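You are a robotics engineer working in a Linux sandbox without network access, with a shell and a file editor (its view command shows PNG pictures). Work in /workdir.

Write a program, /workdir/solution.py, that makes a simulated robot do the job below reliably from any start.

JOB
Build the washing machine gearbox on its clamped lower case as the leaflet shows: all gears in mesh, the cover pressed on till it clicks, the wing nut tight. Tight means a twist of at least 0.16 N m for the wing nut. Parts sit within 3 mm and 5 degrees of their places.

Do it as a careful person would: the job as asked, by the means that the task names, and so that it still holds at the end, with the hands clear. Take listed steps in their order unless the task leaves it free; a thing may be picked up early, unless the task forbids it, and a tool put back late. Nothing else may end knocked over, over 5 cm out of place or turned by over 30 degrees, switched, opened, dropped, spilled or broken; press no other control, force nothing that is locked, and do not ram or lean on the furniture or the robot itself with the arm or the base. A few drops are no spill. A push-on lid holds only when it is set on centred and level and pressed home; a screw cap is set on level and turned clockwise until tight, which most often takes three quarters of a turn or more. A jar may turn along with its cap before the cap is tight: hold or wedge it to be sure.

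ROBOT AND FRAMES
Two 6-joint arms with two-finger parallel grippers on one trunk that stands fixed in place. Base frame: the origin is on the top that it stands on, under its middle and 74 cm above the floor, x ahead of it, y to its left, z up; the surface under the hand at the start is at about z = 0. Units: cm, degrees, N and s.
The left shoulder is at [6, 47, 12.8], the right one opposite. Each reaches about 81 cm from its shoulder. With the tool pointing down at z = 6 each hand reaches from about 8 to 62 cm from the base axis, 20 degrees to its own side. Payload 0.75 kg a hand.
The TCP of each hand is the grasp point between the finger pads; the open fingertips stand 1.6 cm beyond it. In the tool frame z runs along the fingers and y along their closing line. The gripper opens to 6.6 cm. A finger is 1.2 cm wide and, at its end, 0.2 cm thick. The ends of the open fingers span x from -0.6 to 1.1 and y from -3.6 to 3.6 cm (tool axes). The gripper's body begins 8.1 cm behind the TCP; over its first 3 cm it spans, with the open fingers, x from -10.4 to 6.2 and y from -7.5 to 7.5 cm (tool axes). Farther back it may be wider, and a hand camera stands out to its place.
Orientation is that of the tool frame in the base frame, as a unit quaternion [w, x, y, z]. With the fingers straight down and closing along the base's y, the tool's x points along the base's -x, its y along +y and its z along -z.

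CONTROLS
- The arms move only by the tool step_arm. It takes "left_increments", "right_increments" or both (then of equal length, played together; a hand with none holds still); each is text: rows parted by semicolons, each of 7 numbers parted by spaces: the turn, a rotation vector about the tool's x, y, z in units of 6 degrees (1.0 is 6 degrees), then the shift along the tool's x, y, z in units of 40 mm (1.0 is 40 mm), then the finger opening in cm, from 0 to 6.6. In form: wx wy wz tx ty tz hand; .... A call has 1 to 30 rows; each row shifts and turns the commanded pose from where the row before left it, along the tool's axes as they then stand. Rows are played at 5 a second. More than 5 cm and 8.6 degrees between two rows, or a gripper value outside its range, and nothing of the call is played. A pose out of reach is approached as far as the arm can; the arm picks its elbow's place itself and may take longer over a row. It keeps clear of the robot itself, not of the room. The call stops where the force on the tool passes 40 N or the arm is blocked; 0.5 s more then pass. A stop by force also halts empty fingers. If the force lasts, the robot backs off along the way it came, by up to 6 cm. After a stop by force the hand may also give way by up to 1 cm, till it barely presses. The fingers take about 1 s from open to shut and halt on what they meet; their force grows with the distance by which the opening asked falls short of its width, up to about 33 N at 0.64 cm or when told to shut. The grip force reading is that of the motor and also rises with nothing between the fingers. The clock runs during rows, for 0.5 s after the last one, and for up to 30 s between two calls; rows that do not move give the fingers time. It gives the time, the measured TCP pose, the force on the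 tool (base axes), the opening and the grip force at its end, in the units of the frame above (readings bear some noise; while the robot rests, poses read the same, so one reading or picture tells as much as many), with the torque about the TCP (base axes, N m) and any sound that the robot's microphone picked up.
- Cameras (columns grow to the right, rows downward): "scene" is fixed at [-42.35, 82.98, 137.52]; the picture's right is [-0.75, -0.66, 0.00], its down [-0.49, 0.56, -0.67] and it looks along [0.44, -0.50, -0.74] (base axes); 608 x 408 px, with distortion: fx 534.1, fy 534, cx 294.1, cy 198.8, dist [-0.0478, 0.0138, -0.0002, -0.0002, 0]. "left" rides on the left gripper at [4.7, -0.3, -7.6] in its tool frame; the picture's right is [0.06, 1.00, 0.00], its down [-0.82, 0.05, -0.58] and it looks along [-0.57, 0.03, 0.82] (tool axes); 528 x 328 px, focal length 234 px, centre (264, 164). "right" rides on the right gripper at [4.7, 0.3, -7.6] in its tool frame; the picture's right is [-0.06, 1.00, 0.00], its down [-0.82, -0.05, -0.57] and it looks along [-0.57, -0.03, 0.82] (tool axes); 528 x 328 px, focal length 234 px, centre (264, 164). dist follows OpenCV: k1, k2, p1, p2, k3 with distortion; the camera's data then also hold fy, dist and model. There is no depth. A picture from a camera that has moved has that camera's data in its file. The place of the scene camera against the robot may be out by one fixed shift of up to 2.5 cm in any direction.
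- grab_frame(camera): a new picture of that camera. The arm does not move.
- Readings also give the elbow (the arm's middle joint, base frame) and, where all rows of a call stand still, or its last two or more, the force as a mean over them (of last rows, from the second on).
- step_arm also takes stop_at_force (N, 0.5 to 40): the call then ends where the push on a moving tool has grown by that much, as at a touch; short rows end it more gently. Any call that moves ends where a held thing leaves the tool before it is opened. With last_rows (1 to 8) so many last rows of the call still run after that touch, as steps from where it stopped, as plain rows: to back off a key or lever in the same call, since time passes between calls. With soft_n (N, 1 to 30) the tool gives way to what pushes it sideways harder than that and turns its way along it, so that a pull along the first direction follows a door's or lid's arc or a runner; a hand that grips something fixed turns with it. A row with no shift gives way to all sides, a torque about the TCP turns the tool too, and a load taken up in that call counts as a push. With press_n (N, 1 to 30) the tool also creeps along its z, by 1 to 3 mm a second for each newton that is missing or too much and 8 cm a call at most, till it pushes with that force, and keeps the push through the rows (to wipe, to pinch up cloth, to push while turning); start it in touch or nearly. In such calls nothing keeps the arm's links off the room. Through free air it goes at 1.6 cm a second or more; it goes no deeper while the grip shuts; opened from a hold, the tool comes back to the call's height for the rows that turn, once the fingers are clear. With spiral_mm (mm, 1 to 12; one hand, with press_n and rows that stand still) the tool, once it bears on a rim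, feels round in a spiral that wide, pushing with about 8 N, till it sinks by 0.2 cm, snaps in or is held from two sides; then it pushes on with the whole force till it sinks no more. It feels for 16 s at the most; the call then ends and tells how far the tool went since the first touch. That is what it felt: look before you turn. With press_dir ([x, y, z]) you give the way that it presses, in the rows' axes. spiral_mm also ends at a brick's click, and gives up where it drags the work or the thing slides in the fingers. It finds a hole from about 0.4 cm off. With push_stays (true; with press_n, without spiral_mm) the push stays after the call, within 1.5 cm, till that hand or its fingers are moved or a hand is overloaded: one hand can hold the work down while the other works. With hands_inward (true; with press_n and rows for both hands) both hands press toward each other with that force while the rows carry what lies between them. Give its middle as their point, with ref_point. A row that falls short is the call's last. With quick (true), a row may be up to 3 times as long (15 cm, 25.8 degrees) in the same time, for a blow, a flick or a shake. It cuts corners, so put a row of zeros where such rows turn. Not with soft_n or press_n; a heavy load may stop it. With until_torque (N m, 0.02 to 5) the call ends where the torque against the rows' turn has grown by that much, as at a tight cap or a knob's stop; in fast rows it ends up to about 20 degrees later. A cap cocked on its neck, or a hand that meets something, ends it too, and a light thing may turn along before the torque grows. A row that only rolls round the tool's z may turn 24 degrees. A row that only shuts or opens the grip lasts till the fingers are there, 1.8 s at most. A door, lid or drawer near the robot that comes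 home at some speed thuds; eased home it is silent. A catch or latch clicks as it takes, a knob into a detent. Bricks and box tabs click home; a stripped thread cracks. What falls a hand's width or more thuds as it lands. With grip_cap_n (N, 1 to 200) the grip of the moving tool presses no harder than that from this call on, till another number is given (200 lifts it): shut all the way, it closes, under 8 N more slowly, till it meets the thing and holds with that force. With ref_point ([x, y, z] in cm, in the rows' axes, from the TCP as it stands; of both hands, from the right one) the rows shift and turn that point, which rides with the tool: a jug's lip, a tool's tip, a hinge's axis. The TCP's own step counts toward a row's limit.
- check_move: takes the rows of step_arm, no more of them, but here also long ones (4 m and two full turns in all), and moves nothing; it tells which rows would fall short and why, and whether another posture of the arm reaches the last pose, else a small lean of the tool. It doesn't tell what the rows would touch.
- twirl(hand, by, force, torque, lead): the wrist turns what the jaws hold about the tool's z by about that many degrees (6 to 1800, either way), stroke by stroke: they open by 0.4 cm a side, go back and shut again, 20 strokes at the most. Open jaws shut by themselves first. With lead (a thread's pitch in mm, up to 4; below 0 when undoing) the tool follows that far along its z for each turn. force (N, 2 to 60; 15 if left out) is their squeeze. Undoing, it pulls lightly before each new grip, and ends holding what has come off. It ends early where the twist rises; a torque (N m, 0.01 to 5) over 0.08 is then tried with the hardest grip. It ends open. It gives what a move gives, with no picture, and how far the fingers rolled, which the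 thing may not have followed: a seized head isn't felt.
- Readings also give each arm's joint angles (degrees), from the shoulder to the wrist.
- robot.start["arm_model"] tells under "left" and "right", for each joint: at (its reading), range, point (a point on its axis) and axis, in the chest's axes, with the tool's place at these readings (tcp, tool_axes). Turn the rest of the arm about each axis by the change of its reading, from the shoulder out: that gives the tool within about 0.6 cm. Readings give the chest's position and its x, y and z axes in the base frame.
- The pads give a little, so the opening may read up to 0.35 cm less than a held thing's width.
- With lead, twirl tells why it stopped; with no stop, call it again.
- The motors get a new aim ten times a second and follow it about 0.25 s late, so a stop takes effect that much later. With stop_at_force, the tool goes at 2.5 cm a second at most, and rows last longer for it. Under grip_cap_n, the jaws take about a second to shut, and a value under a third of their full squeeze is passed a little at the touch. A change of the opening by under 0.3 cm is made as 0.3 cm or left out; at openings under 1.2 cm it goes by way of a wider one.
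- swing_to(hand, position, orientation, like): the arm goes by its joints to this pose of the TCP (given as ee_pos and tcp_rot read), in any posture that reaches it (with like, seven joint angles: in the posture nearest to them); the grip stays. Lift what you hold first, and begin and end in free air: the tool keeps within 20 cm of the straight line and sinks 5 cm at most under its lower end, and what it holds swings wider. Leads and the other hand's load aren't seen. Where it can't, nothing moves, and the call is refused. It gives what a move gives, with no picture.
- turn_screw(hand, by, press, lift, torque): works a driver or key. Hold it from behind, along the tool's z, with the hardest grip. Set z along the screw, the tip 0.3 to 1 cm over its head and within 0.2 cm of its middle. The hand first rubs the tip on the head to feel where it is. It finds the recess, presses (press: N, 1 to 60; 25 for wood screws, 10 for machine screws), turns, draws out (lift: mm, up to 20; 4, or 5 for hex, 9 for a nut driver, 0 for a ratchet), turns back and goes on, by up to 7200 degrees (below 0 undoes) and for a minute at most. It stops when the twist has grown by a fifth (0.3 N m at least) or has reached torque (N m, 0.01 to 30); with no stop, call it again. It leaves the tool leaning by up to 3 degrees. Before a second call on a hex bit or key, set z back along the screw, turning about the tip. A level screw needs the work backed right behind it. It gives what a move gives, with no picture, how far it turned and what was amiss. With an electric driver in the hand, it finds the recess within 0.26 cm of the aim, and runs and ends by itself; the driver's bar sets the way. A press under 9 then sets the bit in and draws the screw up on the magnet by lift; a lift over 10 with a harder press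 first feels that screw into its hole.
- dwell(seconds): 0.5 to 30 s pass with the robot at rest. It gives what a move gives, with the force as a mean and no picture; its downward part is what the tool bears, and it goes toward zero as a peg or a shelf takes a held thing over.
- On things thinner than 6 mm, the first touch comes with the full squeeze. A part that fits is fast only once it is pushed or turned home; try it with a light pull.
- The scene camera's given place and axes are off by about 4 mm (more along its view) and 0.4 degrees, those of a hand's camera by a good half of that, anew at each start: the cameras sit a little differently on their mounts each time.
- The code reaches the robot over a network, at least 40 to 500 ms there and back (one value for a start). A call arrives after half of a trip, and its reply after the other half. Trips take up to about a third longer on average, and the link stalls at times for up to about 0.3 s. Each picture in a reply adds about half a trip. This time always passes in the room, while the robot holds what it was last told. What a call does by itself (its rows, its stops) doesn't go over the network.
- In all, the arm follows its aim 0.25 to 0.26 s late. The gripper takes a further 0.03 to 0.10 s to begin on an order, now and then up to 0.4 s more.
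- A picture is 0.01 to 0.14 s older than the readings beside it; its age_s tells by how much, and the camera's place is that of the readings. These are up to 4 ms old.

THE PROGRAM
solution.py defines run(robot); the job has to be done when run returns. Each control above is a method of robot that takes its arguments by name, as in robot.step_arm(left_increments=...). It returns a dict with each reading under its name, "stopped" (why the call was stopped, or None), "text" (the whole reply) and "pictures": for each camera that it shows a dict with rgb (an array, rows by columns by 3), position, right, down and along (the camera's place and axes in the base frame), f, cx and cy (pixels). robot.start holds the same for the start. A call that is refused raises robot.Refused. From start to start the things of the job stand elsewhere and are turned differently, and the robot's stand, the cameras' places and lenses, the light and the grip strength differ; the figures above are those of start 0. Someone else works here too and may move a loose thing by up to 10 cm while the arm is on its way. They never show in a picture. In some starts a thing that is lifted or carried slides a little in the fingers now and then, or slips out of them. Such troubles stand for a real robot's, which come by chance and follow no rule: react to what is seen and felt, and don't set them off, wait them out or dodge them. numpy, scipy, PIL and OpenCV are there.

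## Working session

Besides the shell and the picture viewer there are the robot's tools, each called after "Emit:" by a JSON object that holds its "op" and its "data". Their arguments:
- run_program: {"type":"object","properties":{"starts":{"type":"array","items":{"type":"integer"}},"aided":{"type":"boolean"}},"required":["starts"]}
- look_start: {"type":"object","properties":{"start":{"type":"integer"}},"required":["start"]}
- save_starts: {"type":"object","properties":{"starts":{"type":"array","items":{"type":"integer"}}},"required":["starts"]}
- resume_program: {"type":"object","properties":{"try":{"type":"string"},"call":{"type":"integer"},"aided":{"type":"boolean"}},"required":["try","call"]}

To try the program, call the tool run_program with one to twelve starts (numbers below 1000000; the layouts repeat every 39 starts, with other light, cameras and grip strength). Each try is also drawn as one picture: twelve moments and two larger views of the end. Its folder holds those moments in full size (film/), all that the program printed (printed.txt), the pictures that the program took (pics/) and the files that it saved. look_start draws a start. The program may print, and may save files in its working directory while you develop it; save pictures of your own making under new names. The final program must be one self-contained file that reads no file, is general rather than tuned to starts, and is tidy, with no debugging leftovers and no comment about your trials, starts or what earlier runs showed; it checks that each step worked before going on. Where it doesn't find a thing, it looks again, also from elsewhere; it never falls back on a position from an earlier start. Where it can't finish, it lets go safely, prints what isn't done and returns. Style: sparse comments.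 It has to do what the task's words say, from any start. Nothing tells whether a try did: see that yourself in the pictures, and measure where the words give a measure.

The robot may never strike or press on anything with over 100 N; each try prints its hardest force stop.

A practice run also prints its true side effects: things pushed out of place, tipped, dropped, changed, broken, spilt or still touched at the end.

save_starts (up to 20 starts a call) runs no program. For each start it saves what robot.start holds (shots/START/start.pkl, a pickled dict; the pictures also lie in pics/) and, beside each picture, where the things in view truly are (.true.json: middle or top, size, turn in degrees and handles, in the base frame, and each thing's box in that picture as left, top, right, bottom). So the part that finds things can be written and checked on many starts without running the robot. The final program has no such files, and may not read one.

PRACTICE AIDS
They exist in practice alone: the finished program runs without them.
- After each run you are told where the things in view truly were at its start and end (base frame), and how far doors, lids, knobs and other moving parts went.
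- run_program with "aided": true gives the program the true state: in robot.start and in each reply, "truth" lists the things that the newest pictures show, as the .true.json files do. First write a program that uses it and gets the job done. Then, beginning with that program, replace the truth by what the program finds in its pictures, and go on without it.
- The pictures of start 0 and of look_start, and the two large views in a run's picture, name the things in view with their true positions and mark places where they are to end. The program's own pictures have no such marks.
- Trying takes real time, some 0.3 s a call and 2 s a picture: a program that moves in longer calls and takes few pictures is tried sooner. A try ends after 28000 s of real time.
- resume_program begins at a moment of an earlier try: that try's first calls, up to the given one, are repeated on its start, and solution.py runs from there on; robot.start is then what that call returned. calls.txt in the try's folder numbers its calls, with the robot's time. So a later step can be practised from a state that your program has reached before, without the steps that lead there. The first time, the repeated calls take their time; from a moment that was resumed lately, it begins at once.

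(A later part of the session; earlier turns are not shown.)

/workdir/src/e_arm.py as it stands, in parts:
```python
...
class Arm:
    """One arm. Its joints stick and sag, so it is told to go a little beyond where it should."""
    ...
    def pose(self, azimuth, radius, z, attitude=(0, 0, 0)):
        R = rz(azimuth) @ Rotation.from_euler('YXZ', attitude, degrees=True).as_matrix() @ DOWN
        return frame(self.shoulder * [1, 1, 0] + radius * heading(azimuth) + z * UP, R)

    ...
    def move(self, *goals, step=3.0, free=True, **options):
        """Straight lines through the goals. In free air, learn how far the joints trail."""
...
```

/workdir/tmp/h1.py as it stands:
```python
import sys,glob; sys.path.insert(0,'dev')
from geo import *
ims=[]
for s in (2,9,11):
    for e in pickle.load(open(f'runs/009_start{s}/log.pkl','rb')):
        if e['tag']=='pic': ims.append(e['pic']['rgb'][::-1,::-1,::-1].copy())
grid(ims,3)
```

View /workdir/tmp/a.png

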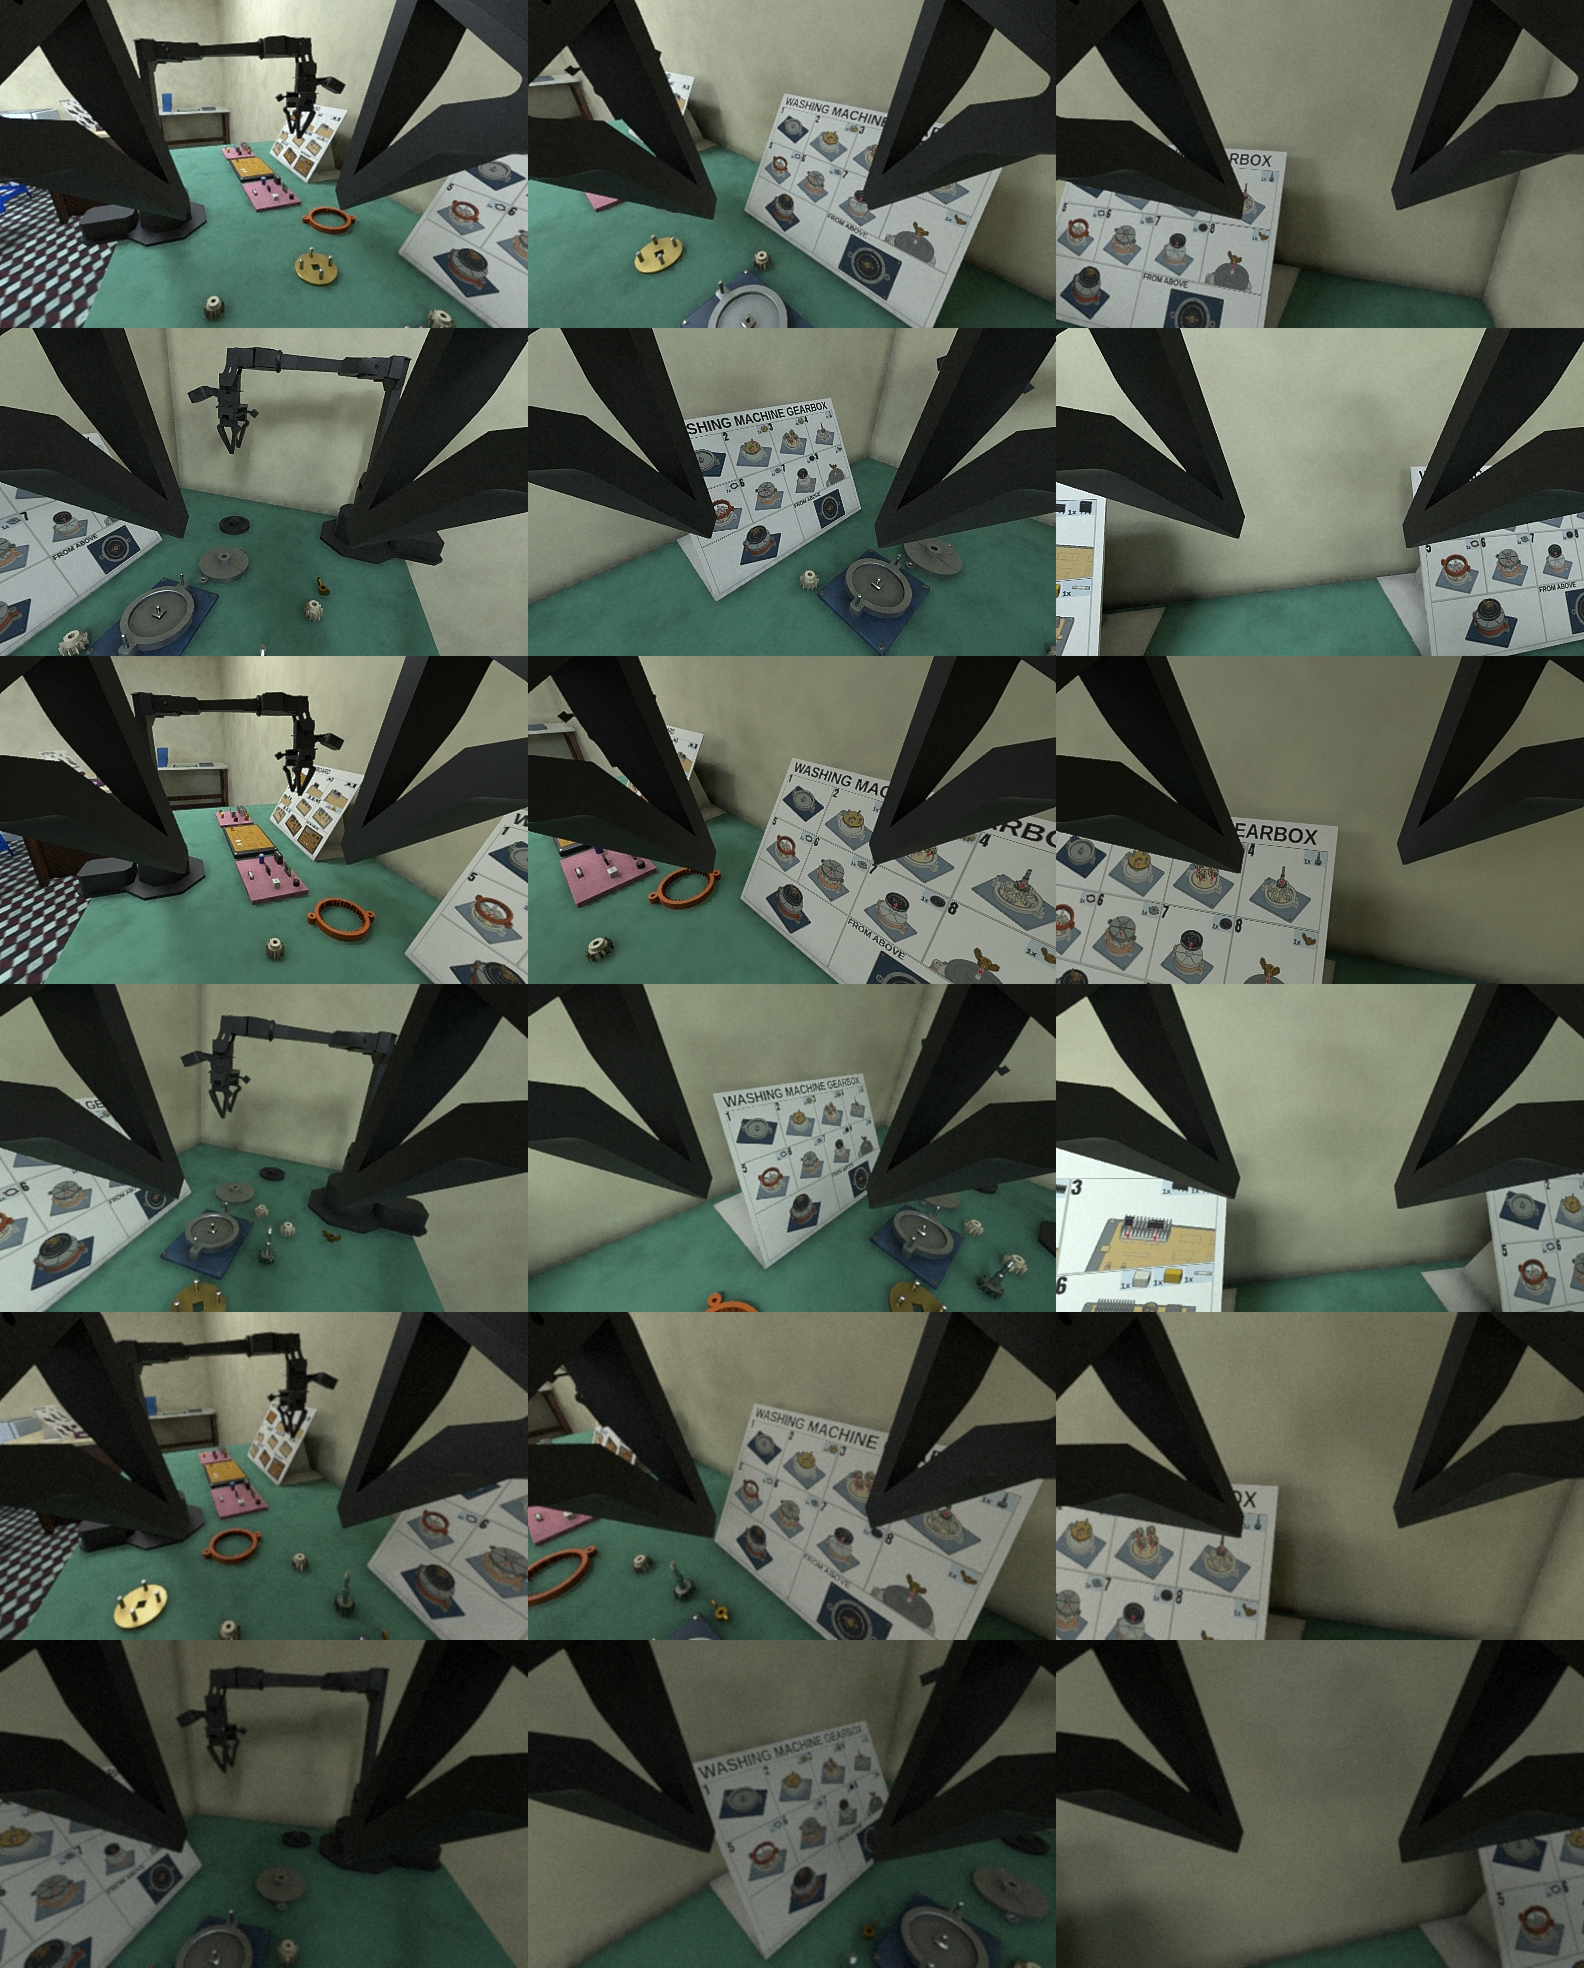

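```bash
cd /workdir && cat > dev/e7.py <<'EOF'


def run(robot):
    L, R = Arm(robot, 'left'), Arm(robot, 'right')
    L.move(L.pose(-10, 36, 24))
    for A in (R, L):
        for az, r, lean in ((60, 40, -15), (80, 28, -28), (32, 38, -15), (5, 28, -28)):
            T = A.pose(az * A.inward, r, 22, (-lean, 0, 0))
            A.move(T)
            robot.grab_frame(camera=A.name)
        A.move(A.pose(10 * A.inward, 36, 24))
EOF
cat src/a_geom.py src/e_arm.py dev/e7.py dev/dbg.py > solution.py
```

```text
(no output)
```

Emit:
{"op": "run_program", "data": {"starts": [2,3,8,9,11,15], "aided": true}}

```text
start 2: the program ran to its end; ended at 37 s after 21 calls; force stops 0; side effects: none; picture: runs/010_start2/film.png
truly, at the start (base frame, cm): planet carrier middle [35.6, 18.0, 1.6], turned 169.0 degrees; planet gear middle [22.0, 5.6, 1.2], turned -46.0 degrees; planet gear middle [14.9, 15.3, 1.2], turned 108.0 degrees; planet gear middle [14.8, -17.2, 1.2], turned 92.0 degrees; planet gear middle [47.9, 1.5, 1.2], turned 53.0 degrees; sun gear shaft middle [20.0, -3.1, 4.0], turned 140.0 degrees; ring gear middle [47.7, 32.1, 0.8], turned 162.0 degrees; belt pulley middle [40.8, -39.7, 1.1], turned -130.0 degrees; gearbox cover middle [35.6, -23.0, 1.4], turned 75.0 degrees; wing nut middle [13.6, -23.1, 1.1], turned -51.0 degrees; white relay middle [37.7, 46.7, 1.9], turned -90.0 degrees; buzzer middle [42.7, 45.5, 1.8], turned -90.0 degrees; control card middle [42.7, 51.0, 2.5], turned -90.0 degrees; ceramic fuse middle [32.7, 52.5, 2.1], turned -90.0 degrees; rectifier module middle [37.7, 53.0, 2.1], turned -90.0 degrees; pink parts block middle [37.7, 52.5, 1.2], turned -90.0 degrees
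truly, at the end (base frame, cm): planet carrier middle [35.6, 18.0, 1.6], turned 169.0 degrees; planet gear middle [22.0, 5.6, 1.2], turned -46.0 degrees; planet gear middle [14.9, 15.3, 1.2], turned 108.0 degrees; planet gear middle [14.8, -17.2, 1.2], turned 92.0 degrees; planet gear middle [47.9, 1.5, 1.2], turned 53.0 degrees; sun gear shaft middle [20.0, -3.1, 4.0], turned 140.0 degrees; ring gear middle [47.7, 32.1, 0.8], turned 162.0 degrees; belt pulley middle [40.8, -39.7, 1.1], turned -130.0 degrees; gearbox cover middle [35.6, -23.0, 1.4], turned 75.0 degrees; wing nut middle [13.6, -23.1, 1.1], turned -51.0 degrees; buzzer middle [42.7, 45.5, 1.8], turned -90.0 degrees; white relay middle [37.7, 46.7, 1.9], turned -90.0 degrees; control card middle [42.7, 51.0, 2.5], turned -90.0 degrees; rectifier module middle [37.7, 53.0, 2.1], turned -90.0 degrees; ceramic fuse middle [32.7, 52.5, 2.1], turned -90.0 degrees; pink parts block middle [37.7, 52.5, 1.2], turned -90.0 degrees
wall 16 cpu 1 pics 8

start 3: the program ran to its end; ended at 33 s after 21 calls; force stops 0; side effects: none; picture: runs/010_start3/film.png
truly, at the start (base frame, cm): planet carrier middle [17.2, -6.9, 1.6], turned 21.0 degrees; planet gear middle [7.4, -10.0, 1.2], turned 127.0 degrees; planet gear middle [27.7, -4.0, 1.2], turned -81.0 degrees; planet gear middle [23.7, 12.5, 1.2], turned 138.0 degrees; planet gear middle [37.0, -24.9, 1.2], turned -138.0 degrees; sun gear shaft middle [15.5, 15.1, 4.0], turned 112.0 degrees; ring gear middle [43.3, 12.5, 0.8], turned -21.0 degrees; belt pulley middle [12.1, -29.1, 1.1], turned -165.0 degrees; gearbox cover middle [32.0, -40.2, 1.4], turned 8.0 degrees; wing nut middle [16.9, -17.8, 1.1], turned 158.0 degrees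; buzzer middle [32.7, 30.5, 1.8], turned -90.0 degrees; leaflet middle [53.8, -21.0, 13.3], turned -90.0 degrees; white relay middle [27.7, 31.7, 1.9], turned -90.0 degrees; control card middle [32.7, 36.0, 2.5], turned -90.0 degrees; pink parts block middle [27.7, 37.5, 1.2], turned -90.0 degrees
truly, at the end (base frame, cm): planet carrier middle [17.2, -6.9, 1.6], turned 21.0 degrees; planet gear middle [7.4, -10.0, 1.2], turned 127.0 degrees; planet gear middle [27.7, -4.0, 1.2], turned -81.0 degrees; planet gear middle [23.7, 12.5, 1.2], turned 138.0 degrees; planet gear middle [37.0, -24.9, 1.2], turned -138.0 degrees; sun gear shaft middle [15.5, 15.1, 4.0], turned 112.0 degrees; ring gear middle [43.3, 12.5, 0.8], turned -21.0 degrees; belt pulley middle [12.1, -29.1, 1.1], turned -165.0 degrees; gearbox cover middle [32.0, -40.2, 1.4], turned 8.0 degrees; wing nut middle [16.9, -17.8, 1.1], turned 158.0 degrees; black film capacitor middle [32.7, 43.0, 2.5], turned -90.0 degrees; control card middle [32.7, 36.0, 2.5], turned -90.0 degrees; blue can capacitor middle [27.7, 43.7, 2.4], turned -90.0 degrees; buzzer middle [32.7, 30.5, 1.8], turned -90.0 degrees; rectifier module middle [27.7, 38.0, 2.1], turned -90.0 degrees; pink parts block middle [27.7, 37.5, 1.2], turned -90.0 degrees
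wall 16 cpu 1 pics 8

start 8: the program ran to its end; ended at 34 s after 21 calls; force stops 0; side effects: none; picture: runs/010_start8/film.png
truly, at the start (base frame, cm): planet carrier middle [38.7, 11.3, 1.6], turned 0.0 degrees; planet gear middle [37.2, -0.6, 1.2], turned -177.0 degrees; planet gear middle [23.6, 3.1, 1.2], turned -27.0 degrees; planet gear middle [17.8, -15.9, 1.2], turned 152.0 degrees; planet gear middle [14.5, 5.4, 1.2], turned -114.0 degrees; sun gear shaft middle [26.5, 20.1, 4.0], turned -128.0 degrees; ring gear middle [40.7, 29.1, 0.8], turned 88.0 degrees; belt pulley middle [24.7, -52.7, 1.1], turned 47.0 degrees; gearbox cover middle [6.9, -26.7, 1.4], turned -80.0 degrees; wing nut middle [43.1, -30.0, 1.1], turned 130.0 degrees; leaflet middle [58.8, -11.0, 13.3], turned -90.0 degrees; buzzer middle [37.7, 40.5, 1.8], turned -90.0 degrees; white relay middle [32.7, 41.7, 1.9], turned -90.0 degrees; control card middle [37.7, 46.0, 2.5], turned -90.0 degrees; pink parts block middle [32.7, 47.5, 1.2], turned -90.0 degrees; blue can capacitor middle [32.7, 53.7, 2.4], turned -90.0 degrees
truly, at the end (base frame, cm): planet carrier middle [38.7, 11.3, 1.6], turned 0.0 degrees; planet gear middle [37.2, -0.6, 1.2], turned -177.0 degrees; planet gear middle [23.6, 3.1, 1.2], turned -27.0 degrees; planet gear middle [17.8, -15.9, 1.2], turned 152.0 degrees; planet gear middle [14.5, 5.4, 1.2], turned -114.0 degrees; sun gear shaft middle [26.5, 20.1, 4.0], turned -128.0 degrees; ring gear middle [40.7, 29.1, 0.8], turned 88.0 degrees; belt pulley middle [24.7, -52.7, 1.1], turned 47.0 degrees; gearbox cover middle [6.9, -26.7, 1.4], turned -80.0 degrees; wing nut middle [43.1, -30.0, 1.1], turned 130.0 degrees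; buzzer middle [37.7, 40.5, 1.8], turned -90.0 degrees; control card middle [37.7, 46.0, 2.5], turned -90.0 degrees; white relay middle [32.7, 41.7, 1.9], turned -90.0 degrees; rectifier module middle [32.7, 48.0, 2.1], turned -90.0 degrees; black film capacitor middle [37.7, 53.0, 2.5], turned -90.0 degrees; pink parts block middle [32.7, 47.5, 1.2], turned -90.0 degrees
wall 15 cpu 1 pics 8

start 9: the program ran to its end; ended at 32 s after 21 calls; force stops 0; side effects: none; picture: runs/010_start9/film.png
truly, at the start (base frame, cm): planet carrier middle [28.1, -6.7, 1.6], turned -142.0 degrees; planet gear middle [26.9, -33.9, 1.2], turned -79.0 degrees; planet gear middle [19.1, -29.7, 1.2], turned 39.0 degrees; planet gear middle [26.1, 14.8, 1.2], turned -125.0 degrees; planet gear middle [17.5, -1.4, 1.2], turned 30.0 degrees; sun gear shaft middle [21.3, -20.3, 4.0], turned -161.0 degrees; ring gear middle [42.2, 18.0, 0.8], turned 165.0 degrees; belt pulley middle [30.6, -57.2, 1.1], turned 95.0 degrees; gearbox cover middle [36.8, -39.5, 1.4], turned -94.0 degrees; wing nut middle [9.3, -31.6, 1.1], turned 170.0 degrees; leaflet middle [57.7, -13.7, 13.3], turned -90.0 degrees; buzzer middle [37.7, 30.5, 1.8], turned -90.0 degrees; white relay middle [32.7, 31.7, 1.9], turned -90.0 degrees; control card middle [37.7, 36.0, 2.5], turned -90.0 degrees; rectifier module middle [32.7, 38.0, 2.1], turned -90.0 degrees; pink parts block middle [32.7, 37.5, 1.2], turned -90.0 degrees
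truly, at the end (base frame, cm): planet carrier middle [28.1, -6.7, 1.6], turned -142.0 degrees; planet gear middle [26.9, -33.9, 1.2], turned -79.0 degrees; planet gear middle [19.1, -29.7, 1.2], turned 39.0 degrees; planet gear middle [26.1, 14.8, 1.2], turned -125.0 degrees; planet gear middle [17.5, -1.4, 1.2], turned 30.0 degrees; sun gear shaft middle [21.3, -20.3, 4.0], turned -161.0 degrees; ring gear middle [42.2, 18.0, 0.8], turned 165.0 degrees; belt pulley middle [30.6, -57.2, 1.1], turned 95.0 degrees; gearbox cover middle [36.8, -39.5, 1.4], turned -94.0 degrees; wing nut middle [9.3, -31.6, 1.1], turned 170.0 degrees; black film capacitor middle [37.7, 43.0, 2.5], turned -90.0 degrees; control card middle [37.7, 36.0, 2.5], turned -90.0 degrees; blue can capacitor middle [32.7, 43.7, 2.4], turned -90.0 degrees; rectifier module middle [32.7, 38.0, 2.1], turned -90.0 degrees; buzzer middle [37.7, 30.5, 1.8], turned -90.0 degrees; pink parts block middle [32.7, 37.5, 1.2], turned -90.0 degrees
wall 15 cpu 1 pics 8

start 11: the program ran to its end; ended at 30 s after 21 calls; force stops 0; side effects: none; picture: runs/010_start11/film.png
truly, at the start (base frame, cm): planet carrier middle [2.7, 20.6, 1.6], turned 170.0 degrees; planet gear middle [33.2, 19.1, 1.2], turned 94.0 degrees; planet gear middle [18.7, -11.2, 1.2], turned 22.0 degrees; planet gear middle [15.2, 1.7, 1.2], turned 74.0 degrees; planet gear middle [16.3, 9.8, 1.2], turned -100.0 degrees; sun gear shaft middle [35.6, 7.6, 4.0], turned -29.0 degrees; ring gear middle [21.4, 30.1, 0.8], turned 7.0 degrees; belt pulley middle [23.1, -48.1, 1.1], turned 120.0 degrees; gearbox cover middle [23.2, -26.5, 1.4], turned 104.0 degrees; wing nut middle [37.2, -0.8, 1.1], turned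 87.0 degrees; leaflet middle [54.5, -7.8, 13.3], turned -92.0 degrees; buzzer middle [32.7, 45.5, 1.8], turned -90.0 degrees; white relay middle [27.7, 46.7, 1.9], turned -90.0 degrees; control card middle [32.7, 51.0, 2.5], turned -90.0 degrees; rectifier module middle [27.7, 53.0, 2.1], turned -90.0 degrees; ceramic fuse middle [22.7, 52.5, 2.1], turned -90.0 degrees
truly, at the end (base frame, cm): planet carrier middle [2.7, 20.6, 1.6], turned 170.0 degrees; planet gear middle [33.2, 19.1, 1.2], turned 94.0 degrees; planet gear middle [18.7, -11.2, 1.2], turned 22.0 degrees; planet gear middle [15.2, 1.7, 1.2], turned 74.0 degrees; planet gear middle [16.3, 9.8, 1.2], turned -100.0 degrees; sun gear shaft middle [35.6, 7.6, 4.0], turned -29.0 degrees; ring gear middle [21.4, 30.1, 0.8], turned 7.0 degrees; belt pulley middle [23.1, -48.1, 1.1], turned 120.0 degrees; gearbox cover middle [23.2, -26.5, 1.4], turned 104.0 degrees; wing nut middle [37.2, -0.8, 1.1], turned 87.0 degrees; buzzer middle [32.7, 45.5, 1.8], turned -90.0 degrees; control card middle [32.7, 51.0, 2.5], turned -90.0 degrees; white relay middle [27.7, 46.7, 1.9], turned -90.0 degrees; rectifier module middle [27.7, 53.0, 2.1], turned -90.0 degrees; black film capacitor middle [32.7, 58.0, 2.5], turned -90.0 degrees; pink parts block middle [27.7, 52.5, 1.2], turned -90.0 degrees
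wall 15 cpu 1 pics 8

start 15: the program ran to its end; ended at 31 s after 21 calls; force stops 0; side effects: none; picture: runs/010_start15/film.png
truly, at the start (base frame, cm): planet carrier middle [45.8, -0.4, 1.6], turned 0.0 degrees; planet gear middle [30.4, -9.6, 1.2], turned -144.0 degrees; planet gear middle [17.0, 0.6, 1.2], turned 42.0 degrees; planet gear middle [29.0, -29.0, 1.2], turned -64.0 degrees; planet gear middle [32.7, 8.5, 1.2], turned 151.0 degrees; sun gear shaft middle [30.8, 1.1, 4.0], turned 29.0 degrees; ring gear middle [57.4, 16.3, 0.8], turned 25.0 degrees; belt pulley middle [18.7, -31.5, 1.1], turned 2.0 degrees; gearbox cover middle [41.0, -39.5, 1.4], turned -97.0 degrees; wing nut middle [22.7, -20.4, 1.1], turned 176.0 degrees; leaflet middle [63.0, -15.0, 13.3], turned -94.0 degrees; buzzer middle [42.7, 35.5, 1.8], turned -90.0 degrees; white relay middle [37.7, 36.7, 1.9], turned -90.0 degrees; control card middle [42.7, 41.0, 2.5], turned -90.0 degrees; ceramic fuse middle [32.7, 42.5, 2.1], turned -90.0 degrees; rectifier module middle [37.7, 43.0, 2.1], turned -90.0 degrees
truly, at the end (base frame, cm): planet carrier middle [45.8, -0.4, 1.6], turned 0.0 degrees; planet gear middle [30.4, -9.6, 1.2], turned -144.0 degrees; planet gear middle [17.0, 0.6, 1.2], turned 42.0 degrees; planet gear middle [29.0, -29.0, 1.2], turned -64.0 degrees; planet gear middle [32.7, 8.5, 1.2], turned 151.0 degrees; sun gear shaft middle [30.8, 1.1, 4.0], turned 29.0 degrees; ring gear middle [57.4, 16.3, 0.8], turned 25.0 degrees; belt pulley middle [18.7, -31.5, 1.1], turned 2.0 degrees; gearbox cover middle [41.0, -39.5, 1.4], turned -97.0 degrees; wing nut middle [22.7, -20.4, 1.1], turned 176.0 degrees; control card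 middle [42.7, 41.0, 2.5], turned -90.0 degrees; rectifier module middle [37.7, 43.0, 2.1], turned -90.0 degrees; black film capacitor middle [42.7, 48.0, 2.5], turned -90.0 degrees; white relay middle [37.7, 36.7, 1.9], turned -90.0 degrees; buzzer middle [42.7, 35.5, 1.8], turned -90.0 degrees; blue can capacitor middle [37.7, 48.7, 2.4], turned -90.0 degrees
wall 15 cpu 1 pics 8
```

```bash
cd /workdir && sed -i 's/009_/010_/; s/(2,9,11)/(2,11)/; s/grid(ims,3)/grid(ims,4)/' tmp/h1.py && python3 tmp/h1.py
```

```text
(no output)
```

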